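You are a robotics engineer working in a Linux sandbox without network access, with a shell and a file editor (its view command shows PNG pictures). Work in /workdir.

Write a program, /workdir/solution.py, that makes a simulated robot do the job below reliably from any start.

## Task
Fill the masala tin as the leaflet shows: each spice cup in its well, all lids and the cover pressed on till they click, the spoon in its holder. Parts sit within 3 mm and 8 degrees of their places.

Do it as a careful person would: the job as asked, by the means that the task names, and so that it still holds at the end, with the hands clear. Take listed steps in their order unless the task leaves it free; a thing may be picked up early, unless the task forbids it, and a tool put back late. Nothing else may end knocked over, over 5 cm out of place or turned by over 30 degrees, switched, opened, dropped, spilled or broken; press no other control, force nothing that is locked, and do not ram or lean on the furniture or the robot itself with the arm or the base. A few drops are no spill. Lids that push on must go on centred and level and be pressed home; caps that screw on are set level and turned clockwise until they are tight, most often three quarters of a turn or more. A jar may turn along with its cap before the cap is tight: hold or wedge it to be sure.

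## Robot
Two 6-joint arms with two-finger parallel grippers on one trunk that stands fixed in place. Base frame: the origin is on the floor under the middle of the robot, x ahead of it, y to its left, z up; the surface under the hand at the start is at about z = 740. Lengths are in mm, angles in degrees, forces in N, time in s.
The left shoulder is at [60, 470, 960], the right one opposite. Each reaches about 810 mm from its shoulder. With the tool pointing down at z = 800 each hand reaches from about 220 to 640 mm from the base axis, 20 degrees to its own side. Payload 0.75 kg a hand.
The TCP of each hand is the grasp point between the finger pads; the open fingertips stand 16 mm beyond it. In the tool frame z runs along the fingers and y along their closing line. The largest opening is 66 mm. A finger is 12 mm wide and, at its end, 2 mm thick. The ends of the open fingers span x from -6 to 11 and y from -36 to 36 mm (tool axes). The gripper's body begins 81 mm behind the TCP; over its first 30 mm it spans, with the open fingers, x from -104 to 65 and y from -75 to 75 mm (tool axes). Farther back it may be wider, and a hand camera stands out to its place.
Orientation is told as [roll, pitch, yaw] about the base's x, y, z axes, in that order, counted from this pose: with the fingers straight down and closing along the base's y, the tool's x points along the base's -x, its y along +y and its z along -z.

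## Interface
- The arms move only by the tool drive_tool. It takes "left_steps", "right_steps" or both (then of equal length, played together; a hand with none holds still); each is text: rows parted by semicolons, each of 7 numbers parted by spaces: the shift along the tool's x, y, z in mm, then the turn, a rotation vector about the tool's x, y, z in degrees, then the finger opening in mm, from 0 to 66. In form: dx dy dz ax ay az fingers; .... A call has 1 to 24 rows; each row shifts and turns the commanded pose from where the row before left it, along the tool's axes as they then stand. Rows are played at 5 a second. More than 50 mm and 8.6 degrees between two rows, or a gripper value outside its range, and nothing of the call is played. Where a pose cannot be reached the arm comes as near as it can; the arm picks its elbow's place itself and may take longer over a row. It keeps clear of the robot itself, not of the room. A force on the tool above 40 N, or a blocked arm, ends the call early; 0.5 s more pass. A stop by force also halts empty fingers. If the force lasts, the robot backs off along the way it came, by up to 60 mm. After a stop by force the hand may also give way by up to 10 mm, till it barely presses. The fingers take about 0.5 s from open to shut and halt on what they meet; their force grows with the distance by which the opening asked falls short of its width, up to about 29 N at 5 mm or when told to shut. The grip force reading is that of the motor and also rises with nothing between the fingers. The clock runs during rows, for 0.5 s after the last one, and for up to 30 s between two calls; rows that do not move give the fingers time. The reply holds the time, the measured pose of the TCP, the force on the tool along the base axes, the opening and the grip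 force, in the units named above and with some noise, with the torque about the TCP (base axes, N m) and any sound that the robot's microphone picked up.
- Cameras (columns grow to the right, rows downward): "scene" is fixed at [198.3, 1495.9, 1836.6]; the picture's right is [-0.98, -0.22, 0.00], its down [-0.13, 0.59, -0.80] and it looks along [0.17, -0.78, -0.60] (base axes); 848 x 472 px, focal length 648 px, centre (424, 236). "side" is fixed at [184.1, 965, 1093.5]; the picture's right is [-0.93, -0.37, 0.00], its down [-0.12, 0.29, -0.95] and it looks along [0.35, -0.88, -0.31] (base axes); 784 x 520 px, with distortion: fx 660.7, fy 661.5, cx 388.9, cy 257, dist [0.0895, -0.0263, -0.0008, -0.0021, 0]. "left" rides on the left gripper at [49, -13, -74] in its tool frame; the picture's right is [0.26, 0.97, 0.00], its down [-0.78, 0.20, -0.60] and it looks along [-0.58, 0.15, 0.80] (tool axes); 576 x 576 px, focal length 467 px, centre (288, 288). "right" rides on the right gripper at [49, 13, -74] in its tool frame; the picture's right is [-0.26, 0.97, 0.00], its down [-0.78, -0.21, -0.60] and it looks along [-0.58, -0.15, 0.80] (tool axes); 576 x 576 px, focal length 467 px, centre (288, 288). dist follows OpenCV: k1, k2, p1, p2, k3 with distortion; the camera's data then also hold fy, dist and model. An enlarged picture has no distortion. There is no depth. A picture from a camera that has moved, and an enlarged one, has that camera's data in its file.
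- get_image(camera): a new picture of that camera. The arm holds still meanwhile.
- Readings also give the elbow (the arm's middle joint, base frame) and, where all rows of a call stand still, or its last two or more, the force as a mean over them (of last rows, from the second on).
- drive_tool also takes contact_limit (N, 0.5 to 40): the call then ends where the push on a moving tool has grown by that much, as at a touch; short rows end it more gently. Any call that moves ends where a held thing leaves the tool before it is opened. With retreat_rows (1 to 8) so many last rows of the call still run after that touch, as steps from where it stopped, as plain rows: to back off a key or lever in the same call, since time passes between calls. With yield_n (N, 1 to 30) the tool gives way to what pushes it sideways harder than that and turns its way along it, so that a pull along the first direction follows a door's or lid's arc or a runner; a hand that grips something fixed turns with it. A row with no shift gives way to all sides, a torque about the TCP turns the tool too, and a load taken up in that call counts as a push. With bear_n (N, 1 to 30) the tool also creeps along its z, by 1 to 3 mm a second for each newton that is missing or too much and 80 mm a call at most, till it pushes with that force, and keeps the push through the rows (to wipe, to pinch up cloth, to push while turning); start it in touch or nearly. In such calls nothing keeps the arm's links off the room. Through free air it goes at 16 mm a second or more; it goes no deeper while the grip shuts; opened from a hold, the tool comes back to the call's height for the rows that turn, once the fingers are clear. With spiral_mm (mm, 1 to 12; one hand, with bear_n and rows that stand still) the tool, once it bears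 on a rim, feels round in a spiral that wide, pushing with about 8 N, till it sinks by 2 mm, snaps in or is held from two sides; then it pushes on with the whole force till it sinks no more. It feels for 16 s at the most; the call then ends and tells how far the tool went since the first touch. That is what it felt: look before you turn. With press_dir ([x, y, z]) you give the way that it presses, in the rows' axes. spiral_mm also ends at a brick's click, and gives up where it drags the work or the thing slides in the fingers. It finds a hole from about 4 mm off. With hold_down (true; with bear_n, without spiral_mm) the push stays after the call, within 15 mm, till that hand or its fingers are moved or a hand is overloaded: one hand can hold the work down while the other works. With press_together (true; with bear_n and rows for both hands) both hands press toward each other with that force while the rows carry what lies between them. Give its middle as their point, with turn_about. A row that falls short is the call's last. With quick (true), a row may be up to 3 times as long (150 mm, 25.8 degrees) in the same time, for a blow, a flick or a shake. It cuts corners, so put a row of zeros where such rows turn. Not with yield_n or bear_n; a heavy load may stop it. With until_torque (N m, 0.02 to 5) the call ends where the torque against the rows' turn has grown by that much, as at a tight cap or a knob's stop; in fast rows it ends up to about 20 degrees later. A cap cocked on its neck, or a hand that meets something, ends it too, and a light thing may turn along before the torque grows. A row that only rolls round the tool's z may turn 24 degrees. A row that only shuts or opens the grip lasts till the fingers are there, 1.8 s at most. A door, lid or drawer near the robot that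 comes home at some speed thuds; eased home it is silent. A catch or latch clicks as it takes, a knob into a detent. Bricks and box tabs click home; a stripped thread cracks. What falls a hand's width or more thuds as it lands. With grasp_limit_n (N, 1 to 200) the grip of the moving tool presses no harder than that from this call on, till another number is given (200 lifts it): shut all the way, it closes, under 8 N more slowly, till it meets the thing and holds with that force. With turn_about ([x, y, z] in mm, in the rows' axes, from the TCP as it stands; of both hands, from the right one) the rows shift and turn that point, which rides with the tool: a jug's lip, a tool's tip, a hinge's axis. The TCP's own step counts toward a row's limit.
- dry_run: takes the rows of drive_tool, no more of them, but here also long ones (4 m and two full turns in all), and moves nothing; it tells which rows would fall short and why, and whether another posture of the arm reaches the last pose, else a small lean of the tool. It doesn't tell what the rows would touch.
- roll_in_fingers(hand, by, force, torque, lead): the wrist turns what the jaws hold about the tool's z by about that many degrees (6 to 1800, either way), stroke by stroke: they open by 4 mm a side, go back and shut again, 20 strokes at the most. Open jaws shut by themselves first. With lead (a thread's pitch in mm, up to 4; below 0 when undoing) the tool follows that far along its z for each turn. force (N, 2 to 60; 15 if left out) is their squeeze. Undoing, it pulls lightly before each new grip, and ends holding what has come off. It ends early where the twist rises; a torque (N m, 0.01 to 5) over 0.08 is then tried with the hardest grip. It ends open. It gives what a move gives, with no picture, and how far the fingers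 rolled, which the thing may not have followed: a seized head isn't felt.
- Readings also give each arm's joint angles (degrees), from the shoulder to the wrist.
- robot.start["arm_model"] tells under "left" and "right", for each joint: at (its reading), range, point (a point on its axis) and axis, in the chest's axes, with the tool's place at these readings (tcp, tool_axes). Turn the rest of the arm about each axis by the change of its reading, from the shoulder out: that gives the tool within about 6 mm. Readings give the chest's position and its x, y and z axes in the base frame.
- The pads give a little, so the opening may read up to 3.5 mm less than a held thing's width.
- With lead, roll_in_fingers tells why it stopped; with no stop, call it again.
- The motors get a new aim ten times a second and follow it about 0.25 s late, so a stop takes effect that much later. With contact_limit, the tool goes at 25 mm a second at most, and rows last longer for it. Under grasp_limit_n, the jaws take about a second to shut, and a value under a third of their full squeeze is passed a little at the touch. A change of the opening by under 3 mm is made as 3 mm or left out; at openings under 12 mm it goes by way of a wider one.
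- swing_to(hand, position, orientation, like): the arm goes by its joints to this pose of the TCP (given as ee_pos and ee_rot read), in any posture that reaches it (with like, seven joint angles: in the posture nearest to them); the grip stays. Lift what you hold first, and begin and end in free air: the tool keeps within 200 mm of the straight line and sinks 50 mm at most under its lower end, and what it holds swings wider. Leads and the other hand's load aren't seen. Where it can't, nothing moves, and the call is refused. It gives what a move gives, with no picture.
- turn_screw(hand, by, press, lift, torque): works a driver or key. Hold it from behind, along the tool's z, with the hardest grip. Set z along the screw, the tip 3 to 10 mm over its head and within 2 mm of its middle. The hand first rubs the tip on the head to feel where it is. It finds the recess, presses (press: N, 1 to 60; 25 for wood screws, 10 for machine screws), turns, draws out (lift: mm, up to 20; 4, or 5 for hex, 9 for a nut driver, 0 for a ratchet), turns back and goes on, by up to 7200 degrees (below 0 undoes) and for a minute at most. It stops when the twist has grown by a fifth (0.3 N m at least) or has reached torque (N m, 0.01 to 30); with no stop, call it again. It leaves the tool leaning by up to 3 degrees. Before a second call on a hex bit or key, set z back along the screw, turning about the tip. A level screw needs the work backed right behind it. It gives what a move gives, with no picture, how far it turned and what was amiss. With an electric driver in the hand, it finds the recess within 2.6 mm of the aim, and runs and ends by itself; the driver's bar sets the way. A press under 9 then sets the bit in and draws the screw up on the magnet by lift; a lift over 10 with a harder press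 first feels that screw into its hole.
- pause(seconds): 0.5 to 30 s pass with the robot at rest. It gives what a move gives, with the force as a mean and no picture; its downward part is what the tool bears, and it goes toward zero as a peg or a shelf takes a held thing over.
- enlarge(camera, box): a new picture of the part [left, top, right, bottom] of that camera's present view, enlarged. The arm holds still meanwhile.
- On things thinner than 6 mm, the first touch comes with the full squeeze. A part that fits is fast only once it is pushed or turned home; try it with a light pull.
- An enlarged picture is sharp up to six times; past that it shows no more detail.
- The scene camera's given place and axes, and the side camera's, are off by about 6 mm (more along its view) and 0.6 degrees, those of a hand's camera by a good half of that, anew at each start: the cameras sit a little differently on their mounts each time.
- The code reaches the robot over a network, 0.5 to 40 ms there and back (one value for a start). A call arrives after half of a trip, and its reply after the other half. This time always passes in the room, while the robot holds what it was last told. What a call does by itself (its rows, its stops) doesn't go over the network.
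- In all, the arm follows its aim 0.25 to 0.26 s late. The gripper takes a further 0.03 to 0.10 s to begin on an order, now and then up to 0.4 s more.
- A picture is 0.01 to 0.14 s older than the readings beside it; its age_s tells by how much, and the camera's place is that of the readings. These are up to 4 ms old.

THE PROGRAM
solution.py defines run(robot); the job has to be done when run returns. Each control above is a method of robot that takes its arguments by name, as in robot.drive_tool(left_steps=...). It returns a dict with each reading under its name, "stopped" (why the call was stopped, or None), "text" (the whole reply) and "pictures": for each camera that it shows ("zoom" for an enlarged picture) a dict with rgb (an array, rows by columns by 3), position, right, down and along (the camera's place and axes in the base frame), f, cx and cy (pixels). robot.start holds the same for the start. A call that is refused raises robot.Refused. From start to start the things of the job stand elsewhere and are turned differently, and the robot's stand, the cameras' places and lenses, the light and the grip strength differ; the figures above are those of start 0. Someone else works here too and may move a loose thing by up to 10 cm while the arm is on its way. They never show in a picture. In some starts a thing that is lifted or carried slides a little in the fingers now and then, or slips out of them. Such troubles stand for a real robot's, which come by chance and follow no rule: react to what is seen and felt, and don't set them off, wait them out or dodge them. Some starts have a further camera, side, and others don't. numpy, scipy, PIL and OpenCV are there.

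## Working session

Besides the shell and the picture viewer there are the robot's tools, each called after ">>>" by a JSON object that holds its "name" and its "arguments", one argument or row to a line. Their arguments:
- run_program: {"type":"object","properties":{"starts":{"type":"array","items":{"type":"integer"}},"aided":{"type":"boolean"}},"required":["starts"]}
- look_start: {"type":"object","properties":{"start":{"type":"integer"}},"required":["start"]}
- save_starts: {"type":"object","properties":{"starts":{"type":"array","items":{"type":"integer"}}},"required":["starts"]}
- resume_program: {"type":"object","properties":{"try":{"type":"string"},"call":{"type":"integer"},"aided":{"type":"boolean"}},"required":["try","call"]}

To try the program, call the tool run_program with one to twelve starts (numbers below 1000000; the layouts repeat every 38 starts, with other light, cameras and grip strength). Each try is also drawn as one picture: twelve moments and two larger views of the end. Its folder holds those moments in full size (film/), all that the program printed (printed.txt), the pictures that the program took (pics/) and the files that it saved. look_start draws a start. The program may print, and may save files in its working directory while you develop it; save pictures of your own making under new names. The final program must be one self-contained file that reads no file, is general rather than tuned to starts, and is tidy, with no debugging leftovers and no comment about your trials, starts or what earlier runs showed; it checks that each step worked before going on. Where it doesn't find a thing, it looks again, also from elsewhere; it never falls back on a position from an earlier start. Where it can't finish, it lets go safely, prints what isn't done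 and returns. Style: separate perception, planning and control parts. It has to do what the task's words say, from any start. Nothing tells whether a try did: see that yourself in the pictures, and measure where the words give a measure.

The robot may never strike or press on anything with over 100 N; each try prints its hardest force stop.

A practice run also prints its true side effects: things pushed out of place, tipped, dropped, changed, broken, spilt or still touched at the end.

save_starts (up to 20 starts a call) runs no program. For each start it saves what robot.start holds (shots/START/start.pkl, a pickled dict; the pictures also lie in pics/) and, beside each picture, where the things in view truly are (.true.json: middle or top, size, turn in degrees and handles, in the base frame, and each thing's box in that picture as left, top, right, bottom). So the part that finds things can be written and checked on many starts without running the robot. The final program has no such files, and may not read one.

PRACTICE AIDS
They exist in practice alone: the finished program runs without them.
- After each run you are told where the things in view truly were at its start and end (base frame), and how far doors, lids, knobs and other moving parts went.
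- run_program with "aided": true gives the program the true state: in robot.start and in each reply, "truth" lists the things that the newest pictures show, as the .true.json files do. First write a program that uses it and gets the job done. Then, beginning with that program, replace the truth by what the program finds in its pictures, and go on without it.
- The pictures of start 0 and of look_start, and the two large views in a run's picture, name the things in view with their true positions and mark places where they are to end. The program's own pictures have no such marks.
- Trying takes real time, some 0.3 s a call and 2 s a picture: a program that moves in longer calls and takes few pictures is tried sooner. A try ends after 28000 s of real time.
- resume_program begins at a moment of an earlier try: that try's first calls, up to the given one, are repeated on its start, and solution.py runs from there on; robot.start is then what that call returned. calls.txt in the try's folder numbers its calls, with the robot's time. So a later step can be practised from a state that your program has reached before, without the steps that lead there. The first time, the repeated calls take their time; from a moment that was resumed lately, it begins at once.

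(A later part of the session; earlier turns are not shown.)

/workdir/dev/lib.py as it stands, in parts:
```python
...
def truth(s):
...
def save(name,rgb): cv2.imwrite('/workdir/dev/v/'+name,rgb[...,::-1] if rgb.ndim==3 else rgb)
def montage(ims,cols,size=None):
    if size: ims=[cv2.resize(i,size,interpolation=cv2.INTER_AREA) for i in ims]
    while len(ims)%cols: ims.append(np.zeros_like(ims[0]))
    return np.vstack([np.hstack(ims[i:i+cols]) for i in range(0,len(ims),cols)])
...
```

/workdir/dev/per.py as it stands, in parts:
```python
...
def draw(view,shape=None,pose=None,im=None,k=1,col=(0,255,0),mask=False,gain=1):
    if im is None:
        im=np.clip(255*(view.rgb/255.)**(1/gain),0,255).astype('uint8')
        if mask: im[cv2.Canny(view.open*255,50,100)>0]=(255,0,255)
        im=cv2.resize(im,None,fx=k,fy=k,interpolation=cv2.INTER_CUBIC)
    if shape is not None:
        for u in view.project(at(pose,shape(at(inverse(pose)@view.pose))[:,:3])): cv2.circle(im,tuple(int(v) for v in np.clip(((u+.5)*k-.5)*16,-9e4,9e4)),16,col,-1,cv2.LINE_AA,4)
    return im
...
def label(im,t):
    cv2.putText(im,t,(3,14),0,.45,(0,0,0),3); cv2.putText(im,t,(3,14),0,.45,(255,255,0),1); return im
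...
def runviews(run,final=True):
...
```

```bash
cd /workdir && cat src/20_perception.py src/22_shapes.py
```

```text
# =============================================================================
# Perception
# =============================================================================

ANY, DARK, GREY, BRASS = range(4)  # how the inside of an outline differs from its outside

# What a shut finger and its carriage hide from the hand's camera (tool axes).
FINGER_PARTS = [np.array([[7.7, 0, 17], [7.7, 2, 17], [-2.5, 0, 17], [-28, 7, -55], [19.5, 31, -45], [25, 6, -45]]),
                np.array([[26, 4, -36], [29, 4, -36], [30, 22, -38], [30, 26, -52], [25, 5, -58]])]


class View:
    """A picture from a hand camera, with the joint readings that it was taken at."""

    def __init__(self, picture, joints, width, model):
        self.rgb, self.focal = picture['rgb'], picture['f']
        self.centre = np.array([picture['cx'], picture['cy']]) - 0.5
        self.joints, self.width, self.model = joints, width, model
        self.place()

    def place(self):
        """Sets the camera's pose, and what the fingers hide, from the arm's present model."""
        self.tool = self.model.tool(self.joints)
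        self.pose = self.tool @ self.model.mount
        self.open = np.ones(self.rgb.shape[:2], np.uint8)
        for side, part in itertools.product((-1, 1), FINGER_PARTS):
            self.hide(at(self.tool, (part + [0, self.width / 2, 0]) * [1, side, 1]))
        self.open = cv2.erode(self.open, np.ones((7, 7), np.uint8), borderValue=0)

    def hide(self, points):
        self.open = cv2.fillConvexPoly(self.open.copy(), cv2.convexHull(self.project(points).astype(np.int32)), 0)

    def from_tool(self):
        """The same view with the tool's axes in the place of the base frame."""
        view = copy.copy(self)
        view.tool, view.pose = np.eye(4), self.model.mount
        return view

    def project(self, points):
        local = at(inverse(self.pose), points)
        return self.centre + self.focal * local[..., :2] / np.maximum(local[..., 2:], 1.0)

    def on_plane(self, pixels, height):
        rays = np.c_[(pixels - self.centre) / self.focal, np.ones(len(pixels))] @ self.pose[:3, :3].T
        return at(self.pose) + rays * (height - self.pose[2, 3]) / np.minimum(rays[:, 2:], -1e-3)

    def shows(self, pixels):
        column, row = np.moveaxis(np.clip(np.rint(pixels), 0, len(self.open) - 1).astype(int), -1, 0)
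        return self.open[row, column] > 0

    def smooth(self, sigma=0.8):
        return cv2.GaussianBlur(self.rgb.astype(np.float32), (0, 0), sigma)

    def colours(self, pixels, sigma=0.8):
        return cv2.remap(self.smooth(sigma), pixels.astype(np.float32), None, cv2.INTER_LINEAR,
                         borderMode=cv2.BORDER_REPLICATE)


def camera_pose(picture):
    u, _, v = np.linalg.svd(np.stack([picture['right'], picture['down'], picture['along']], 1))
    return frame(picture['position'], u @ v)


# ---- Outlines: rows of a point, a tangent (anticlockwise as seen) and a kind of edge.

def ring(radius, height, count=32, centre=(0, 0, 0)):
    return towards(np.arange(count) * 360 / count) * radius + UP * height + centre


def circle(radius, height, count, kind=ANY, centre=(0, 0, 0)):
    return np.c_[ring(radius, height, count, centre), np.cross(UP, ring(1, 0, count)), np.full(count, kind)]


def lathe(*profile):
    return np.vstack([ring(radius, height) for radius, height in profile])


def silhouette(body, eye, count, kind):
    """The outline of a convex body."""
    local = (body - eye) @ swing(-UP, body.mean(0) - eye)
    corners = body[cv2.convexHull((-local[:, :2] / local[:, 2:]).astype(np.float32), returnPoints=False)[:, 0]]
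    sides = np.roll(corners, -1, 0) - corners
    lengths = np.maximum(norm(np.cross(sides, unit(corners - eye)), axis=1), 1e-6)
    ends = np.cumsum(lengths)
    marks = (np.arange(count) + 0.5) / count * ends[-1]
    i = np.searchsorted(ends, marks)
    points = corners[i] + sides[i] * (1 - (ends[i] - marks) / lengths[i])[:, None]
    return np.c_[points, unit(sides[i]), np.full(count, kind)]


def sight_at(outline, eye, height):
    """Where the lines of sight to an outline cross a height."""
    points = outline[:, :3]
    part = np.clip((height - points[:, 2:]) / np.maximum(eye[2] - points[:, 2:], 1.0), 0, 1)
    return (points + (eye - points) * part)[:, :2]


def not_behind(outline, eye, centre, radius, height):
    """What an upright cylinder leaves to be seen of an outline."""
    start = outline[:, :2] - centre[:2]
    way = sight_at(outline, eye, height) - outline[:, :2]
    part = np.clip(-np.sum(start * way, 1) / np.maximum(np.sum(way * way, 1), 1e-9), 0, 1)
    return outline[(norm(start + way * part[:, None], axis=1) > radius) | (outline[:, 2] >= height)]


# ---- Fitting outlines to pictures

class Sighting:
    """A fitted pose. Support is the share of the outline in view that lies on edges."""

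    def __init__(self, pose, support=0.0, share=0.0, information=None):
        self.pose, self.support, self.share, self.information = pose, support, share, information

    def good(self, support, share=0.3):
        return self.support >= support and self.share >= share


def edges_across(view, pixels, normals, kinds, reach):
    """For each place on lines across an outline: the nearest edge's offset and its strength."""
    offsets = np.arange(-reach - 2, reach + 3)
    lines = pixels[:, None] + offsets[:, None] * normals[:, None]
    along = normals[:, None, ::-1] * [1.3, -1.3]
    colours = view.colours(np.vstack([lines - along, lines, lines + along])).reshape(3, *lines.shape[:2], 3).mean(0)
    red, green, blue = np.moveaxis(colours, -1, 0)
    level = colours.mean(-1)
    cues = np.stack([level, level, 200 * colours.std(-1) / (level + 20), 120 * blue / (green + red + 20)])
    cue = cues[kinds, np.arange(len(kinds))]
    slope = np.where(kinds[:, None] == ANY, norm(colours[:, 2:] - colours[:, :-2], axis=-1) / 1.7,
                     cue[:, 2:] - cue[:, :-2]) / 2
    before, here, after = slope[:, :-2], slope[:, 1:-1], slope[:, 2:]
    peaks = (here > before) & (here >= after) & (here > 0.9) & view.shows(lines[:, 2:-2])
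    peaks &= here > 0.15 * cv2.dilate(np.ascontiguousarray(here), np.ones((1, 11), np.uint8))
    places = offsets[2:-2] + 0.5 * (after - before) / np.maximum(2 * here - before - after, 1e-6)
    strength = np.where(peaks, here / (np.abs(here) + np.array([2.0, 3.0, 0.8, 1.0])[kinds, None]), 0)
    index = np.arange(2 * reach + 1)
    left = np.maximum.accumulate(np.where(peaks, index, -999), 1)
    right = np.minimum.accumulate(np.where(peaks, index, 999)[:, ::-1], 1)[:, ::-1]
    nearest = np.clip(np.where(index - left <= right - index, left, right), 0, 2 * reach)
    return np.take_along_axis(np.where(peaks, places, 0), nearest, 1), np.take_along_axis(strength, nearest, 1)


def lay_over(shape, view, pose):
    """The outline in a picture: pixels, normals, kinds, their shifts with the pose, and the share in view."""
    outline = shape(at(inverse(pose) @ view.pose))
    pixels = view.project(at(pose, outline[:, :3]))
    shown = view.shows(pixels)
    outline, pixels = outline[shown], pixels[shown]
    points = outline[:, :3]
    ways = np.array([outline[:, 3:6], *(0 * points + axis for axis in np.eye(3)),
                     *(np.cross(np.radians(axis), points) for axis in np.eye(3))])
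    flow = (view.project(at(pose, points + 0.01 * ways)) - pixels) * 100
    normals = unit(flow[0][:, ::-1] * [-1, 1])
    return pixels, normals, outline[:, 6].astype(int), np.sum(flow[1:] * normals, -1).T, shown.mean()


def fit(shape, views, guess, spread, starts=100):
    """The pose near a guess at which a shape's outline lies best on the edges in some views.

    The spread tells how far the guess may be off, in shifts and turns about its own axes.
    """
    spread = np.maximum(np.asarray(spread, float), 1e-3)
    random = np.random.default_rng(0)
    found = np.zeros(6)
    for scope, count in ((1.0, starts), (0.3, starts // 3), (0.0, 1)):
        pose = nudged(guess, found * spread)
        laid = [(view, *lay_over(shape, view, pose)) for view in views]
        laid = [entry for entry in laid if len(entry[1]) > 8]
        if not laid:
            return Sighting(guess)
        slopes = np.vstack([entry[4] for entry in laid]) * spread
        width = scope * np.percentile(norm(slopes, axis=1), 75)
        reach = int(np.clip(3 * width, 6, 90))
        places, strength = map(np.vstack, zip(*(edges_across(*entry[:4], reach) for entry in laid)))
        products = (slopes[:, :, None] * slopes[:, None]).reshape(-1, 36)
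        steps = scope * random.standard_normal((count, 6))
        steps[0] = 0
        rows = np.arange(len(slopes))
        for tolerance in np.r_[np.geomspace(max(width / 2, 1.5), 1.0, 8), 1.0]:
            moved = steps @ slopes.T
            columns = np.clip(np.rint(moved).astype(int) + reach, 0, 2 * reach)
            misses = places[rows, columns] - moved
            merit = strength[rows, columns] / (1 + (misses / (1.8 * tolerance)) ** 2) ** 2
            weights = merit / (2 * tolerance) ** 2
            information = (weights @ products).reshape(-1, 6, 6)
            pull = (weights * misses) @ slopes - (steps + found)
            steps = steps + np.linalg.solve(information + np.eye(6), pull[..., None])[..., 0]
        best = np.argmax(merit.sum(1) - 0.5 * np.sum((steps + found) ** 2, 1))
        found = found + steps[best]
    return Sighting(nudged(guess, found * spread), merit[best].mean(), max(entry[5] for entry in laid),
                    information[best] / np.outer(spread, spread))


# ---- The things of the job. Each stands upright along its own z.

class Cup:
    """Origin in the middle of the rim."""
    radius, below, above = 27.0, 36.0, 0.0
    body = lathe((27, 0), (27, -36))

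    @staticmethod
    def outline(eye, count=40):
        spice = circle(25.8, -13.5, count)
        band = np.vstack([circle(27, -5.4, count), circle(27, -14.1, count)])
        facing = np.sum(unit(eye - band[:, :3])[:, :2] * band[:, :2], 1) > 8
        return np.vstack([circle(27, 0, count), circle(25.8, 0, count), band[facing],
                          spice[norm(sight_at(spice, eye, 0), axis=1) < 24]])


class Lid:
    """Origin at the foot of the knob."""
    radius, below, above = 28.0, 9.0, 13.0
    knob = lathe((6.5, 0), (7.5, 10.8), (6, 13))
    body = np.vstack([knob, lathe((28, -1), (24, -9))])

    @staticmethod
    def outline(eye):
        disc = np.vstack([circle(28, -0.4, 56, GREY), circle(23.3, -3.2, 20)])
        return np.vstack([silhouette(Lid.knob, eye, 36, DARK), not_behind(disc, eye, np.zeros(3), 8, 13)])


class Cover:
    """Origin in the middle of the steel ring's top."""
    radius, below, above = 102.0, 14.0, 20.0
    body = lathe((102, 0), (102, -14), (12, 20))

    @staticmethod
    def outline(eye):
        return np.vstack([circle(102, 0, 70), circle(85, 0, 70)])


class Spoon:
    """Origin at the end of the handle; the bowl is wide along x and hollow towards -y."""
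    radius, below, above = 11.0, 0.0, 77.0
    handle = lathe((3.4, 0), (3.5, 41), (2, 50))
    bowl = np.vstack([ring(size, depth)[:, [0, 2, 1]] * [10.3, 1, 14] + [0, 0, 63.3]
                      for size, depth in ((1, -1.2), (0.75, 1.4), (0.4, 3))])
    stand = lathe((9, 0), (9, 18))
    body = np.vstack([handle, bowl])

    @staticmethod
    def outline(eye, hidden=-1.0):
        handle = silhouette(Spoon.handle, eye, 48, BRASS)
        handle = handle[(handle[:, 2] > hidden) & (handle[:, 2] < 46)]
        return np.vstack([not_behind(handle, eye, np.zeros(3), 1, 77), silhouette(Spoon.bowl, eye, 40, BRASS)])

    @staticmethod
    def standing(eye):
        return np.vstack([Spoon.outline(eye, 22), silhouette(Spoon.stand, eye, 24, DARK)])


class Tin:
    """Origin in the middle of its underside; x points to the spoon holder."""
    radius, below, above = 98.0, 0.0, 64.0
    wells = np.vstack([np.zeros(3), 61.5 * towards(np.arange(30, 360, 60))])
    floor = 4.0
    holder = np.array([116.0, 0.0, 36.0])
    tube = lathe((8, 0), (8, -33.5)) + holder

    @staticmethod
    def outline(eye, filled=(), holder=True):
        inside = np.vstack([circle(radius, height, 20, ANY, well) for i, well in enumerate(Tin.wells)
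                            for radius, height in (((27, 40), (25.8, 40)) if i in filled else
                                                   ((28.4, 13.2), (28.8, 15.4)))])
        for i in filled:
            inside = not_behind(inside, eye, Tin.wells[i], 27.5, 40)
        parts = [circle(98, 64, 90), circle(96.7, 64, 90), inside[norm(sight_at(inside, eye, 64), axis=1) < 95]]
        if holder:
            parts.append(not_behind(silhouette(Tin.tube, eye, 24, BRASS), eye, np.zeros(3), 99, 64))
        return np.vstack(parts)


def finger_outline(width):
    """The edges of both open fingers, in the tool's axes."""
    corners = np.array([[-22.5, 5.7, -40], [-2.2, 0, 17], [7.5, 0.1, 17], [7.7, 2, 17], [13.4, 16, -13]])
    rows = []
    for a, b, count in ((1, 0, 16), (2, 1, 6), (3, 4, 12)):
        for t in np.linspace(0.12, 0.88, count):
            way = corners[b] - corners[a]
            rows.append(np.r_[corners[a] + t * way + [0, width / 2, 0], unit(way), DARK])
    return np.vstack([rows, np.array(rows) * [1, -1, 1, -1, 1, -1, 1]])
```

```bash
cd /workdir && cat src/24_detect.py src/30_planning.py src/40_control.py
```

```text
# ---- Finding things

def circles_in(view, radius, height, most):
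    """Middles of level circles of a radius at a height, the plainest first."""
    smooth = view.smooth(1.0)
    dx, dy = cv2.Sobel(smooth, -1, 1, 0), cv2.Sobel(smooth, -1, 0, 1)
    rows, columns = np.nonzero(cv2.Canny(dx.astype(np.int16), dy.astype(np.int16), 16, 36, L2gradient=True) * view.open)
    channel = np.argmax(np.hypot(dx[rows, columns], dy[rows, columns]), 1)
    pixels, along = np.c_[columns, rows], unit(np.c_[-dy[rows, columns, channel], dx[rows, columns, channel]])
    points = view.on_plane(pixels, height)
    ways = view.on_plane(pixels + along, height) - points
    across = np.cross(unit(ways), UP) * radius
    cell, corner = np.sqrt(radius) / 2, at(view.pose)[:2] - 700
    lines = np.arange(0, 1400, cell)
    votes = sum(np.histogram2d(*(middles[:, :2] - corner).T, (lines, lines),
                               weights=np.minimum(norm(ways, axis=1), 1.5))[0]
                for middles in (points + across, points - across))
    votes = cv2.GaussianBlur(votes, (0, 0), 1.5) * 2.25 / radius
    peaks = np.argwhere((votes == cv2.dilate(votes, np.ones((11, 11)))) & (votes > 0.15))
    peaks = sorted(peaks, key=lambda peak: -votes[tuple(peak)])[:most]
    return [np.r_[corner + (peak + 0.5) * cell, height] for peak in peaks]


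def bare_tin(eye):
    return Tin.outline(eye, holder=False)


def sight_tin(view, spread, outline=bare_tin):
    """The tin, wherever it is in a view; its turn is known up to a sixth."""
    best = Sighting(np.eye(4))
    for middle in circles_in(view, Tin.radius, TABLE + Tin.above, 2):
        for yaw in (0, 15, 30, 45):
            seen = fit(outline, [view], frame(middle - UP * Tin.above, about_z(yaw)), spread, 60)
            if seen.share > 0.3 and seen.support > best.support:
                best = seen
    return fit(outline, [view], best.pose, np.multiply(spread, 0.6)) if best.share else best


def level(pose, height=TABLE):
    return frame([*pose[:2, 3], height], about_z(heading(pose[:3, 0])))


def turn_to_holder(views, tin):
    """Of the tin's six like turns, the one that has brass where the holder belongs; None if none has."""
    scores = np.zeros(6)
    turns = [tin @ frame(axes=about_z(60 * i)) for i in range(6)]
    for view in views:
        for i, pose in enumerate(turns):
            top = not_behind(circle(4, 0, 12, ANY, Tin.holder), at(inverse(pose) @ view.pose), np.zeros(3), 102, 66)
            pixels = view.project(at(pose, top[:, :3]))
            if view.shows(pixels).sum() > 8:
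                red, green, blue = view.colours(pixels[None])[0].T
                scores[i] += np.mean((blue < 0.19 * (red + green)) & (green > 0.4 * red) & (red > green))
    first, second = np.argsort(-scores)[:2]
    return turns[first] if scores[first] > 0.5 + 1.5 * scores[second] else None


class Calibration:
    """Learns the arms' corrections from how their cameras see their own fingers and the standing tin."""

    EXPECTED = np.array([6, 6, 5, 0.4, 0.4, 0.5, 0.7, 1.2, 1.2, 2.5, 2.5, 2.5, 4, 4, 4, 0.4, 0.4, 0.4])

    def __init__(self, models):
        self.models = models
        self.records = []

    def add(self, view, seen, stand):
        """Sightings with the same stand show the tin in one and the same place; None stands for the fingers."""
        relative = inverse(view.pose) @ seen.pose
        least = np.repeat([0.35 * max(1, norm(at(relative)) / 280) ** 3, 0.12], 3)
        doubt = np.linalg.inv(4 * seen.information + 1e-6 * np.eye(6)) + np.diag(least ** 2)
        self.records.append((self.models.index(view.model), view.joints, stand, relative,
                             np.linalg.cholesky(np.linalg.inv(doubt)).T))

    def add_fingers(self, views):
        views = [view.from_tool() for view in views]
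        for view in views:
            view.open = np.pad(np.ones_like(view.open)[2:-2, 2:-2], 2)
        seen = fit(lambda eye: finger_outline(views[0].width), views, np.eye(4), [3, 3, 4, 0.3, 0.3, 0.3], 200)
        note('fingers', views[0].model.side, round(seen.support, 2), at(seen.pose))  # DEV
        if seen.good(0.35):
            self.add(views[0], seen, None)

    def solve(self):
        stands = {stand: level(self.models[i].tool(joints) @ self.models[i].mount @ relative)
                  for i, joints, stand, relative, _ in self.records if stand is not None}
        size = 18 * len(self.models)

        def misses(x):
            corrections = x[:size].reshape(-1, 18)
            models = [ArmModel(model.side, model.camera_axes, c) for model, c in zip(self.models, corrections)]
            places = {stand: nudged(pose, [a, b, 0, 0, 0, c])
                      for (stand, pose), (a, b, c) in zip(stands.items(), x[size:].reshape(-1, 3))}
            errors = list(corrections / self.EXPECTED)
            for i, joints, stand, relative, weight in self.records:
                expected = np.eye(4) if stand is None else inverse(models[i].tool(joints)) @ places[stand]
                step = inverse(models[i].mount @ relative) @ expected
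                axes = step[:3, :3] @ about_z(-60 * round(heading(step[:3, 0]) / 60))
                error = weight @ np.r_[at(step), turn_vector(axes)]
                errors.append(error / (1 + error @ error / 25) ** 0.3)
            return np.concatenate(errors)

        start = np.concatenate([model.correction for model in self.models] + [np.zeros(3 * len(stands))])
        result = least_squares(misses, start, xtol=1e-3, max_nfev=15)
        for model, correction in zip(self.models, result.x[:size].reshape(-1, 18)):
            model.correct(correction)
        note('calibration', result.x[:size].round(1), norm(result.fun[size:].reshape(-1, 6), axis=1).round(1))  # DEV


# =============================================================================
# Planning
# =============================================================================


def hand_turns(yaws, leans, rolls=(0,)):
    """Tool orientations: leaning about the fingers' closing line, rolled across it, and turned about the vertical."""
    angles = np.array(list(itertools.product(leans, rolls, yaws)), float)
    turns = np.tile(np.eye(4), (len(angles), 1, 1))
    turns[:, :3, :3] = Rotation.from_euler('yxz', angles, degrees=True).as_matrix() @ FINGERS_DOWN
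    return turns


def strain(model, tools):
    """How near tool poses come to the joints' limits and dead points: 0 when at ease, infinite when beyond."""
    q = model.joints(tools)
    room = np.minimum(q - [-60, -60, 22, -130, 16, -170], [110, 68, 165, 130, 123, 170] - q) / [5, 5, 12, 60, 25, 15]
    return np.where(np.all(room > 0, -1), np.sum(np.clip(1 - room, 0, 1) ** 2, -1), np.inf)


def effort(model, tools, joints):
    """The largest turn of a joint on the way to tool poses, in right angles."""
    return np.nan_to_num(np.abs(model.joints(tools) - joints), nan=1e3).max(-1) / 90


def viewpoints(model, target, distances, pixel=(288, 200), focal=467.0):
    """Tool poses from which the hand's camera has a point in the clear part of its picture, and their lines of sight."""
    ray = model.mount[:3, :3] @ unit(np.r_[np.subtract(pixel, 288), focal])
    turns = hand_turns(range(0, 360, 15), range(-48, 49, 8), (-24, -12, 0, 12, 24))
    tools = np.vstack([frame(target) @ turns @ frame(-at(model.mount) - ray * distance) for distance in distances])
    tools = tools[np.isfinite(strain(model, tools))]
    return tools, tools[:, :3, :3] @ ray


def route(model, start, goal, lift_needed):
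    """Joint positions from one place to another, raised wherever the hand would come too low."""
    count = int(np.abs(goal - start).max() / 2) + 2
    tools = np.array([model.tool(start + (goal - start) * t) for t in np.linspace(0, 1, count + 1)])
    lifts = np.maximum(lift_needed(tools), 0)
    tools = np.array([tools[0], *(shifted(tool, UP * lift) for tool, lift in zip(tools, lifts)), tools[-1]])
    joints = model.joints(tools)
    usable = np.isfinite(joints).all(1)
    tools, joints = tools[usable], np.clip(joints[usable], model.LOWEST + 1.5, model.HIGHEST - 1.5)
    rows = np.cumsum([0] + [max(distance / 40, angle / 7.5) for distance, angle in map(gap, tools, tools[1:])])
    count = int(rows[-1]) + 1
    marks = np.r_[0.4, np.arange(1, count), count - 0.3, count] / count * rows[-1]
    return np.array([np.interp(marks, rows, column) for column in joints.T]).T


# =============================================================================
# Control
# =============================================================================


class Arm:
    """Drives one arm in joint space, making up for the play that friction gives each joint."""

    STIFFNESS = np.array([2.2, 4.3, 4.3, 2.2, 2.2, 0.8])  # N m a degree

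    def __init__(self, robot, side):
        self.robot, self.side = robot, side
        self.nominal = ArmModel(side)
        self.read(robot.start)
        tool, camera = self.nominal.tool(self.joints), camera_pose(robot.start['pictures'][side])
        self.nominal = ArmModel(side, tool[:3, :3].T @ camera[:3, :3])
        self.model = ArmModel(side, self.nominal.camera_axes)
        self.picture_shift = at(tool @ self.nominal.mount) - at(camera)
        self.aim = self.joints.copy()
        self.bias = np.zeros(6)
        self.opening = 66.0
        self.sounds = []

    def read(self, reply):
        self.reply = reply
        axes = Rotation.from_euler('xyz', reply[self.side + '_ee_rot'], degrees=True).as_matrix() @ FINGERS_DOWN
        self.joints = self.nominal.joints(frame(reply[self.side + '_ee_pos'], axes))
        self.width = reply[self.side + '_gripper_width']
        self.force = np.array(reply[self.side + '_wrist_force'])

    @property
    def tool(self):
        return self.model.tool(self.joints)

    def look(self):
        reply = self.robot.get_image(camera=self.side)
        picture = reply['pictures'][self.side]
        tool = shifted(camera_pose(picture), self.picture_shift) @ inverse(self.nominal.mount)
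        view = View(picture, self.nominal.joints(tool), self.width, self.model)
        log_view(view, reply)  # DEV
        return view

    def play(self, aims, opening=None, **options):
        """Sends joint aims as rows. Tells whether they were played to the end."""
        if opening is not None:
            self.opening = float(np.clip(opening, 0, 66))
        poses = [self.nominal.tool(self.aim)]
        for aim in aims:
            last, pose = poses[-1], self.nominal.tool(aim)
            distance, angle = gap(last, pose)
            count = int(max(distance / 49, angle / 8.5)) + 1
            poses += [blend(last, pose, (i + 1) / count) for i in range(count)]
        steps = [inverse(a) @ b for a, b in zip(poses, poses[1:])]
        rows = [' '.join('%.4f' % v for v in (*at(s), *turn_vector(s[:3, :3]), self.opening)) for s in steps]
        for first in range(0, len(rows), 24):
            reply = self.robot.drive_tool(**{self.side + '_steps': ';'.join(rows[first:first + 24])}, **options)
            self.read(reply)
            trace(self, aims[-1])  # DEV
            if reply['stopped']:
                self.aim, self.bias = self.joints.copy(), np.zeros(6)
                return False
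        self.aim = aims[-1]
        return True

    def lead(self, joints, way):
        """How far the aim has to be ahead of joints that move the given way (-1 to 1)."""
        out = self.nominal.distance(at(self.nominal.tool(joints), [0, 0, -150]))
        rising = np.array([0.15, 0.33, 0.5, 0.18, 0.08, 0.15])
        falling = -np.array([0.15, max(0.6, 0.7 + (out - 305) / 240), 0.2, 0.15, 0.3, 0.2])
        return (rising + falling) / 2 + way * (rising - falling) / 2 + self.bias

    def follow(self, path, opening=None, free=True, **options):
        """Moves through joint positions. After a move in free air the leads are trimmed."""
        start, aims = self.joints, []
        last, way = start, np.zeros(6)
        for joints in path:
            way = np.clip(0.5 * way + (joints - last) / 0.15, -1, 1)
            aims.append(joints + self.lead(joints, way))
            last = joints
        done = self.play(aims, opening, **options)
        if done and free:
            self.bias += 0.4 * (path[-1] - self.joints)
        return done

    def line(self, goal, step=15.0, **options):
        """Moves the tool straight to a pose, slowing down at the end."""
        start = self.tool
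        distance, angle = gap(start, goal)
        count = int(max(distance / step, angle / 6)) + 1
        parts = [*(np.arange(1, count) / count), 1 - 0.25 / count, 1]
        return self.follow(self.model.joints(np.array([blend(start, goal, t) for t in parts])), **options)

    def jacobian(self, point):
        """Shift of a point of the tool and turn of the tool, for a degree of each joint."""
        tool, columns = self.tool, []
        for step in np.eye(6) * 0.1:
            moved = self.model.tool(self.joints + step)
            columns.append(np.r_[at(moved, point) - at(tool, point), turn_vector(moved[:3, :3] @ tool[:3, :3].T)] * 10)
        return np.array(columns).T

    def settle(self, goal, point=(0, 0, 16), within=(0.8, 0.8, 1.5), tries=8):
        """Brings a point of the tool to its place at the goal, moving as few joints as will do."""
        scale = np.r_[within, 1.2, 1.2, 2.5]
        for _ in range(tries):
            tool = self.tool
            error = np.r_[at(goal, point) - at(tool, point), turn_vector(goal[:3, :3] @ tool[:3, :3].T)] / scale
            if max(norm(error[:2]), abs(error[2]), norm(error[3:])) < 1:
                return True
            step = sparse_step(self.jacobian(point) / scale[:, None], error)
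            before = self.joints
            aim = before + step + self.lead(before, np.sign(step))
            if not self.play([(self.aim + 2 * aim) / 3, aim]):
                return False
            self.bias += 0.6 * (before + step - self.joints)
        return False

    def leaning(self, force, point=(0, 0, 16)):
        """The aim at which a point of the tool, held where it is, pushes with a force."""
        torque = np.degrees(self.jacobian(point)[:3].T @ force) / 1000
        return self.joints + torque / self.STIFFNESS + self.lead(self.joints, np.clip(torque, -1, 1))


def sparse_step(jacobian, error, scatter=0.08):
    """The joint step that mends an error best, given that each joint that moves ends a little off."""
    best, least = None, np.inf
    for chosen in itertools.product((0, 1), repeat=6):
        used = jacobian * chosen
        step = np.linalg.solve(used.T @ used + 0.05 * np.eye(6), used.T @ error)
        cost = np.sum((used @ step - error) ** 2) + np.sum((used * scatter) ** 2) + 0.02 * sum(chosen)
        if any(chosen) and cost < least:
            best, least = step, cost
    return best
```

```bash
cd /workdir && cat dev/devtools.py dev/exp2.py dev/per.py dev/lib.py
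```

```text
import pickle as _pk, time as _time
_T = open('trace.txt', 'w'); _SKIP = ('left', 'right', 'chest', 'clock')
np.set_printoptions(suppress=True, linewidth=250, precision=2)
def note(*a):
    print(*a, file=_T, flush=True)
def trace(arm, aim):
    r = arm.reply; extra = [l for l in r['text'].split('\n') if not l.startswith(_SKIP)]
    note('    %.1f' % r['clock'], arm.side[0], 'tip', at(arm.tool, [0, 0, 16]).round(1), 'lead', (aim - arm.joints).round(2), 'F', arm.force.round(0), 'w', arm.width, r[arm.side + '_gripper_force'], r['stopped'] or '', extra or '')
import sys as _sys
_V = open('views.pkl', 'wb'); _N = [0]; _TRUTH = [[]]
def log_view(view, reply):
    f = _sys._getframe(2); tag = []
    while f and f.f_code.co_name != 'run' and len(tag) < 4: tag.append(f.f_code.co_name); f = f.f_back
    view.number = _N[0]; _N[0] += 1; _TRUTH[0] = reply.get('truth') or []
    _pk.dump(dict(tag=tag, side=view.model.side, q=view.joints, w=view.width, x=view.model.correction, axes=view.model.camera_axes, truth=reply.get('truth')), _V); _V.flush()
    note('  view', view.number, view.model.side[0], '<'.join(tag))
def find(T,n): return [t for t in T if n in t['name']]
def run(robot):
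    arms=[Arm(robot,s) for s in ('left','right')]; c=Calibration([a.model for a in arms]); cal={a:c for a in arms}; T0=robot.start['truth']
    low=np.array([[0,0,16],[62,0,-72],[-104,0,-95],[0,75,-72],[0,-75,-72],[0,36,16],[0,-36,16]])
    def lift(tools): return 845-(tools[:,2,:3]@low.T+tools[:,2,3:]).min(1)
    def go(a,q): a.follow(route(a.model,a.joints,np.array(q,float),lift))
    SURVEY=[(17,-14,104,0,105,0),(10,15,72,0,99,0),(32,15,72,0,99,0),(55,15,72,0,99,0),(55,-14,104,0,105,0)]
    go(arms[0],SURVEY[0]); V={}
    for a in arms[::-1]:
        V[a]=[]
        for q in (SURVEY[::-1] if a.side=='right' else SURVEY): go(a,q); V[a].append(a.look())
        cal[a].add_fingers(V[a]); cal[a].solve()
    best=None
    for a in arms:
        for v in V[a]:
            v.place(); s=sight_tin(v,[6,6,8,2,2,6]); note('tin',v.number,round(s.support,2),round(s.share,2),at(s.pose))
            if s.good(.47): cal[a].add(v,s,0); best=max(best or (0,),(s.support*s.share,v,inverse(v.pose)@s.pose))
        cal[a].solve()
    best[1].place(); tin=level(best[1].pose@best[2])
    def view_of(a,p,dist,cost):
        tools,rays=viewpoints(a.model,p,dist); c=cost(tools,rays)+strain(a.model,tools)*.2+np.where(lift(tools)>0,1e3,0)+norm(tools[:,:3,3]-p,axis=1)/600; go(a,a.model.joints(tools[np.argmin(c)])); return a.look()
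    for a in arms:
        for spin in (-140,-70,0,70,140):
            v=view_of(a,at(tin)+UP*40,(230,280,330),lambda t,r:r[:,2]*2+np.abs(a.model.joints(t)[:,5]-spin)/40)
            s=sight_tin(v,[6,6,8,2,2,6]); note('tin',v.number,round(s.support,2),round(s.share,2),at(s.pose),v.joints)
            if s.good(.47): cal[a].add(v,s,0); rel=inverse(v.pose)@s.pose; cal[a].solve(); v.place(); tin=level(v.pose@rel)
        for v in V[a]: v.place()
        if a.side=='left': P=[np.array(t['centre']) for t in find(T0,'spoon')+sorted(find(T0,'clear'),key=lambda t:-t['tilt']*(t['centre'][1]>0)-t['centre'][0]/100)[:2]+sorted([t for t in T0 if t['name'].endswith('cup')],key=lambda t:-t['tilt'])[:1]]
        else:
            C=[fit(Cover.outline,[v],frame(p),[5,5,4,1,1,0]) for v in V[a] for p in circles_in(v,85,762,2)]; C=max(C,key=lambda s:s.support*s.share); note('cover',C.support,at(C.pose))
            P=[at(C.pose)]+[np.array(t['centre']) for t in find(T0,'clear') if t['centre'][1]<-50][:2]
        for p in P:
            view_of(a,p,(150,190,230),lambda t,r:r[:,2]*2+effort(a.model,t,a.joints)*.1); r0=unit(p-at(a.tool@a.model.mount))
            view_of(a,p,(150,190,230),lambda t,r:np.abs(r@r0-.75)*3+r[:,2]*.5+effort(a.model,t,a.joints)*.3)
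        go(a,SURVEY[0])
from lib import *
import glob,time
for f in sorted(glob.glob('/workdir/src/[123]*.py')): exec(compile(open(f).read(),f,'exec'))
AX={'left':turn([-31.16,-23.98,72.43]),'right':turn([-25.68,-33.36,100.8])}
X76=np.array([-4.54, 1.7, 1.2, -0.06, -0.05, 0.17, -0.38, 0.35, -0.35, 1.78, -0.89, -1.71, 3.34, -2.12, -5.63, -0.13, -0.21, -0.09])
def draw(view,shape=None,pose=None,im=None,k=1,col=(0,255,0),mask=False,gain=1):
    if im is None:
        im=np.clip(255*(view.rgb/255.)**(1/gain),0,255).astype('uint8')
        if mask: im[cv2.Canny(view.open*255,50,100)>0]=(255,0,255)
        im=cv2.resize(im,None,fx=k,fy=k,interpolation=cv2.INTER_CUBIC)
    if shape is not None:
        for u in view.project(at(pose,shape(at(inverse(pose)@view.pose))[:,:3])): cv2.circle(im,tuple(int(v) for v in np.clip(((u+.5)*k-.5)*16,-9e4,9e4)),16,col,-1,cv2.LINE_AA,4)
    return im
def crop(im,view,p,half,k=1,size=300):
    u=(view.project(p)+.5)*k; h=view.focal*half/norm(p-at(view.pose))*k; s=size/2/h
    return cv2.warpAffine(im,np.array([[s,0,size/2-u[0]*s],[0,s,size/2-u[1]*s]]),(size,size),flags=cv2.INTER_LINEAR)
def label(im,t):
    cv2.putText(im,t,(3,14),0,.45,(0,0,0),3); cv2.putText(im,t,(3,14),0,.45,(255,255,0),1); return im
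def find(T,n): return [t for t in T if n in t['name']]
def tinpose(T):
    t=find(T,'round')[0]; return frame(np.array(t['centre'])-about_z(t['yaw'])@[13,0,32],about_z(t['yaw']))
def refine(items,x0,sig,reaches=(8,4,2,1.5)):
    """items: list of (view, f) with f(x)->outline in world axes (fixed count)"""
    x0=np.array(x0,float); x=x0.copy(); sig=np.array(sig,float)
    for tol in reaches:
        M=[]
        for v,f in items:
            o=f(x); u=v.project(o[:,:3]); n=unit((v.project(o[:,:3]+.01*o[:,3:6])-u)[:,::-1]*[-1,1]); r=int(tol*2)+3
            pl,st=edges_across(v,u,n,o[:,6].astype(int),r); w=st[:,r]*v.shows(u)*(np.abs(pl[:,r])<tol*1.5)*(o[:,7] if o.shape[1]>7 else 1); M.append((u+n*pl[:,r,None],n,w))
        def res(x): return np.concatenate([np.sum((v.project(f(x)[:,:3])-e)*n,1)*w for (v,f),(e,n,w) in zip(items,M)]+[(x-x0)/sig*.3])
        r=least_squares(res,x,loss='cauchy',f_scale=tol/2.5,max_nfev=12,diff_step=None); x=r.x
    w=np.concatenate([m[2] for m in M]); print('  matched %.2f rms %.2f'%((w>0).mean(),np.sqrt(np.sum(r.fun[:len(w)]**2)/np.sum(w**2))))
    return x
def world(o,pose): return np.c_[at(pose,o[:,:3]),o[:,3:6]@pose[:3,:3].T,o[:,6:]]
def eye_in(v,pose): return at(inverse(pose)@v.pose)
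def note(*a): print(*a)
def runviews(run,final=True):
    d=glob.glob('/workdir/runs/'+run)[0]; f=open(d+'/views.pkl','rb'); R=[]
    while True:
        try: R.append(pickle.load(f))
        except Exception: break
    P=[p for p in sorted(glob.glob(d+'/pics/*.png'),key=lambda p:int(os.path.basename(p).split('_')[0])) if '/000_' not in p]; last={r['side']:r['x'] for r in R}
    class Lazy:
        rec=R
        def __len__(s): return len(R)
        def __getitem__(s,i):
            r=R[i]; v=View(dict(rgb=rd(P[i]),f=466.6,cx=288,cy=288),r['q'],r['w'],ArmModel(r['side'],r['axes'],last[r['side']] if final else r['x'])); v.truth=r['truth']; v.tag=r['tag']; v.number=i; return v
    return Lazy()
import json,pickle,numpy as np,cv2
def load(s): return pickle.load(open(f'/workdir/shots/{s}/start.pkl','rb'))
def truth(s):
    out=[]
    import os
    for c in ['scene','side','left','right']:
        p=f'/workdir/shots/{s}/pics/000_{c}.true.json'
        if not os.path.exists(p): continue
        for t in json.load(open(p))['things']:
            if not any(o['name']==t['name'] and o.get('centre')==t.get('centre') for o in out): out.append(t)
    return out
def save(name,rgb): cv2.imwrite('/workdir/dev/v/'+name,rgb[...,::-1] if rgb.ndim==3 else rgb)
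def montage(ims,cols,size=None):
    if size: ims=[cv2.resize(i,size,interpolation=cv2.INTER_AREA) for i in ims]
    while len(ims)%cols: ims.append(np.zeros_like(ims[0]))
    return np.vstack([np.hstack(ims[i:i+cols]) for i in range(0,len(ims),cols)])
def proj(c,p):
    d=np.asarray(p,float)-c['position']; z=d@c['along']
    x=(d@c['right'])/z; y=(d@c['down'])/z
    if 'dist' in c:
        k1,k2,p1,p2,k3=c['dist']; r=x*x+y*y; k=1+k1*r+k2*r*r+k3*r**3
        x,y=x*k+2*p1*x*y+p2*(r+2*x*x), y*k+p1*(r+2*y*y)+2*p2*x*y
    return np.stack([c['cx']+c['f']*x, c['cy']+c.get('fy',c['f'])*y],-1)
import glob
def pics(run,pat='*'): return [f for f in sorted(glob.glob(f'/workdir/runs/{run}*/pics/{pat}.png')) if '/000_' not in f]
def rd(f): return cv2.imread(f)[...,::-1].copy()
def ortho(c,z=745,x0=200,x1=900,y0=-650,y1=650,res=2.0):
    X,Y=np.meshgrid(np.arange(x1,x0,-res),np.arange(y1,y0,-res),indexing='ij')
    u=proj(c,np.stack([X,Y,X*0+z],-1)).astype('float32')
    return cv2.remap(c['rgb'],u[...,0],u[...,1],cv2.INTER_CUBIC)
np.set_printoptions(suppress=True,linewidth=200,precision=2)
def cam(f):
    c={k:(np.array(v) if isinstance(v,list) else v) for k,v in json.load(open(f[:-4]+'.json')).items()}; c['rgb']=rd(f); return c
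def plane(c,o,a,b,ra,rb,res,grid=10,gain=1):
    A,B=np.meshgrid(np.arange(*ra,res),np.arange(*rb,res))
    u=proj(c,np.array(o)+A[...,None]*a+B[...,None]*b).astype('float32')-.5
    im=cv2.remap(c['rgb'],u[...,0],u[...,1],cv2.INTER_CUBIC); im=np.clip(im*float(gain),0,255).astype('uint8'); ov=im.copy()
    for v in np.arange(np.ceil(ra[0]/grid)*grid,ra[1],grid):
        x=int(round((v-ra[0])/res)); cv2.line(ov,(x,0),(x,9999),(0,255,255) if v else (255,0,0),1); cv2.putText(im,'%d'%v,(x+2,12),0,.35,(255,255,0))
    for v in np.arange(np.ceil(rb[0]/grid)*grid,rb[1],grid):
        y=int(round((v-rb[0])/res)); cv2.line(ov,(0,y),(9999,y),(0,255,255) if v else (255,0,0),1); cv2.putText(im,'%d'%v,(2,y-2),0,.35,(255,255,0))
    return cv2.addWeighted(im,.75,ov,.25,0)
def plot(xs,ys,size=(330,300),title='',cols=None,line=False):
    W,H=size; im=np.full((H,W,3),255,'uint8'); xs=np.asarray(xs,float); ys=np.asarray(ys,float)
    x0,x1,y0,y1=xs.min(),xs.max(),ys.min(),ys.max(); x1+=1e-9; y1+=1e-9
    X=lambda v:int(20+(v-x0)/(x1-x0)*(W-40)); Y=lambda v:int(H-20-(v-y0)/(y1-y0)*(H-40))
    cv2.line(im,(X(0),0),(X(0),H),(200,200,200)); cv2.line(im,(0,Y(0)),(W,Y(0)),(200,200,200)); cv2.rectangle(im,(0,0),(W-1,H-1),(0,0,0))
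    pal=[(255,0,0),(0,160,0),(0,0,255),(0,0,0),(255,0,255),(0,200,200)]
    for i,(a,b) in enumerate(zip(xs,ys)):
        cv2.circle(im,(X(a),Y(b)),2,pal[(cols[i] if cols is not None else 0)%6],-1)
        if line and i: cv2.line(im,(X(xs[i-1]),Y(ys[i-1])),(X(a),Y(b)),(150,150,150))
    cv2.putText(im,title,(30,12),0,.4,(0,0,0)); cv2.putText(im,'%.2f'%y1,(2,24),0,.35,(0,0,0)); cv2.putText(im,'%.2f'%y0,(2,H-22),0,.35,(0,0,0)); cv2.putText(im,'%.2f'%x0,(20,H-4),0,.35,(0,0,0)); cv2.putText(im,'%.2f'%x1,(W-45,H-4),0,.35,(0,0,0))
    return im
import os
if os.path.exists("/workdir/dev/v/z.png"): os.remove("/workdir/dev/v/z.png")
```

```bash
cd /workdir && cat dev/exp_common.py; ls runs/012_start3 runs/012_start3/pics | head -30; du -sh runs; df -h /workdir | tail -1
```

```text
def camera_pose(c):
    u,_,v=np.linalg.svd(np.stack([c['right'],c['down'],c['along']],1)); return frame(c['position'],u@v)
LOG=[]
def snap(a,tag,name=None):
    r=a.robot.get_image(camera=a.side); c=r['pictures'][a.side]
    q=a.nominal.joints(shifted(camera_pose(c),a.picture_shift)@inverse(a.nominal.mount))
    LOG.append(dict(tag=tag,side=a.side,pic=c,q=q,tool=a.model.tool(q),cam=a.model.tool(q)@a.model.mount,truth=r.get('truth'),w=a.width))
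    ts=[t for t in r['truth'] if name and name in t['name']]
    if ts:
        t=min(ts,key=lambda t:norm(np.array(t['centre'])-at(a.tool)))
        note(len(LOG)-1,tag,t['name'],t['centre'],'yaw',t['yaw'],'tilt',t['tilt'],'in hand',at(inverse(a.tool),t['centre']).round(1),'tin',[(tinpose([u])[:2,3].round(1),u['yaw']) for u in r['truth'] if 'round' in u['name']])
    else: note(len(LOG)-1,tag)
    return r['truth']
def find(T,n): return [t for t in T if n in t['name']]
def tinpose(T):
    t=find(T,'round')[0]; return frame(np.array(t['centre'])-about_z(t['yaw'])@[13,0,32],about_z(t['yaw']))
def goj(a,T,**kw):
    q=a.model.joints(T); q0=a.joints; n=1
    assert np.isfinite(q).all(),at(T)
    while max(max(d/45,g/8) for d,g in [gap(a.model.tool(q0+(q-q0)*i/n),a.model.tool(q0+(q-q0)*(i+1)/n)) for i in range(n)])>1: n+=1
    a.follow([q0+(q-q0)*t for t in [*(np.arange(1,n)/n),1-.25/n,1]],**kw)
def hand(p,yaw,lean=0,point=(2.5,0,16)):
    return frame(p,about_z(yaw)@about_y(-lean)@FINGERS_DOWN)@frame(-np.array(point))
def raised(T,h): return shifted(T,UP*h)
runs/012_start3:
calls.txt
film
film.png
pics
printed.txt
solution.py
trace.txt
views.pkl

runs/012_start3/pics:
000_left.json
000_left.png
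000_right.json
000_right.png
000_scene.json
000_scene.png
000_side.json
000_side.png
003_right.json
003_right.png
006_right.json
006_right.png
008_right.json
008_right.png
010_right.json
010_right.png
013_right.json
013_right.png
015_left.json
590M	runs
/dev/vda        252G  2.3G   79G   3% /
```

```bash
cd /workdir/dev && cat > t.py <<'E'
from per import *
V=runviews('012_start3')
save('z.png',montage([label(draw(V[i]),str(i)) for i in range(0,24)],6,(320,320)))
for t in truth(3): print({k:t[k] for k in t if k in('name','centre','size','yaw','tilt')})
E
python t.py
```

```text
{'name': 'round spice tin', 'centre': [502.0, 99.0, 772.0], 'size': [222.0, 196.0, 64.0], 'yaw': -174.0, 'tilt': 0}
{'name': 'cardamom cup', 'centre': [450.0, 408.0, 766.0], 'size': [54.0, 54.0, 36.0], 'yaw': 147.0, 'tilt': 0}
{'name': 'turmeric cup', 'centre': [340.0, 272.0, 766.0], 'size': [54.0, 54.0, 36.0], 'yaw': 104.0, 'tilt': 0}
{'name': 'chilli cup', 'centre': [424.0, 509.0, 763.0], 'size': [54.0, 54.0, 36.0], 'yaw': 98.0, 'tilt': 13}
{'name': 'rock salt cup', 'centre': [329.0, 450.0, 766.0], 'size': [54.0, 54.0, 36.0], 'yaw': -90.0, 'tilt': 0}
{'name': 'mustard seed cup', 'centre': [413.0, 280.0, 766.0], 'size': [54.0, 54.0, 36.0], 'yaw': -90.0, 'tilt': 0}
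{'name': 'rose petal cup', 'centre': [329.0, 365.0, 766.0], 'size': [54.0, 54.0, 36.0], 'yaw': -90.0, 'tilt': 0}
{'name': 'cumin cup', 'centre': [319.0, 557.0, 758.0], 'size': [54.0, 54.0, 36.0], 'yaw': 74.0, 'tilt': 0}
{'name': 'brass spice spoon', 'centre': [581.0, 280.0, 787.0], 'size': [21.0, 7.0, 77.0], 'yaw': -90.0, 'tilt': 0}
{'name': 'clear cup lid', 'centre': [528.0, 555.0, 751.0], 'size': [56.0, 56.0, 22.0], 'yaw': 150.0, 'tilt': 0}
{'name': 'clear cup lid', 'centre': [500.0, 314.0, 759.0], 'size': [56.0, 56.0, 22.0], 'yaw': -13.0, 'tilt': 0}
{'name': 'clear cup lid', 'centre': [607.0, 453.0, 759.0], 'size': [56.0, 56.0, 22.0], 'yaw': 111.0, 'tilt': 0}
{'name': 'clear cup lid', 'centre': [744.0, 329.0, 751.0], 'size': [56.0, 56.0, 22.0], 'yaw': 168.0, 'tilt': 0}
{'name': 'clear cup lid', 'centre': [418.0, -94.0, 757.0], 'size': [56.0, 56.0, 22.0], 'yaw': -164.0, 'tilt': 18}
{'name': 'clear cup lid', 'centre': [319.0, -226.0, 759.0], 'size': [56.0, 56.0, 22.0], 'yaw': 86.0, 'tilt': 0}
{'name': 'clear cup lid', 'centre': [325.0, -331.0, 759.0], 'size': [56.0, 56.0, 22.0], 'yaw': -157.0, 'tilt': 0}
```

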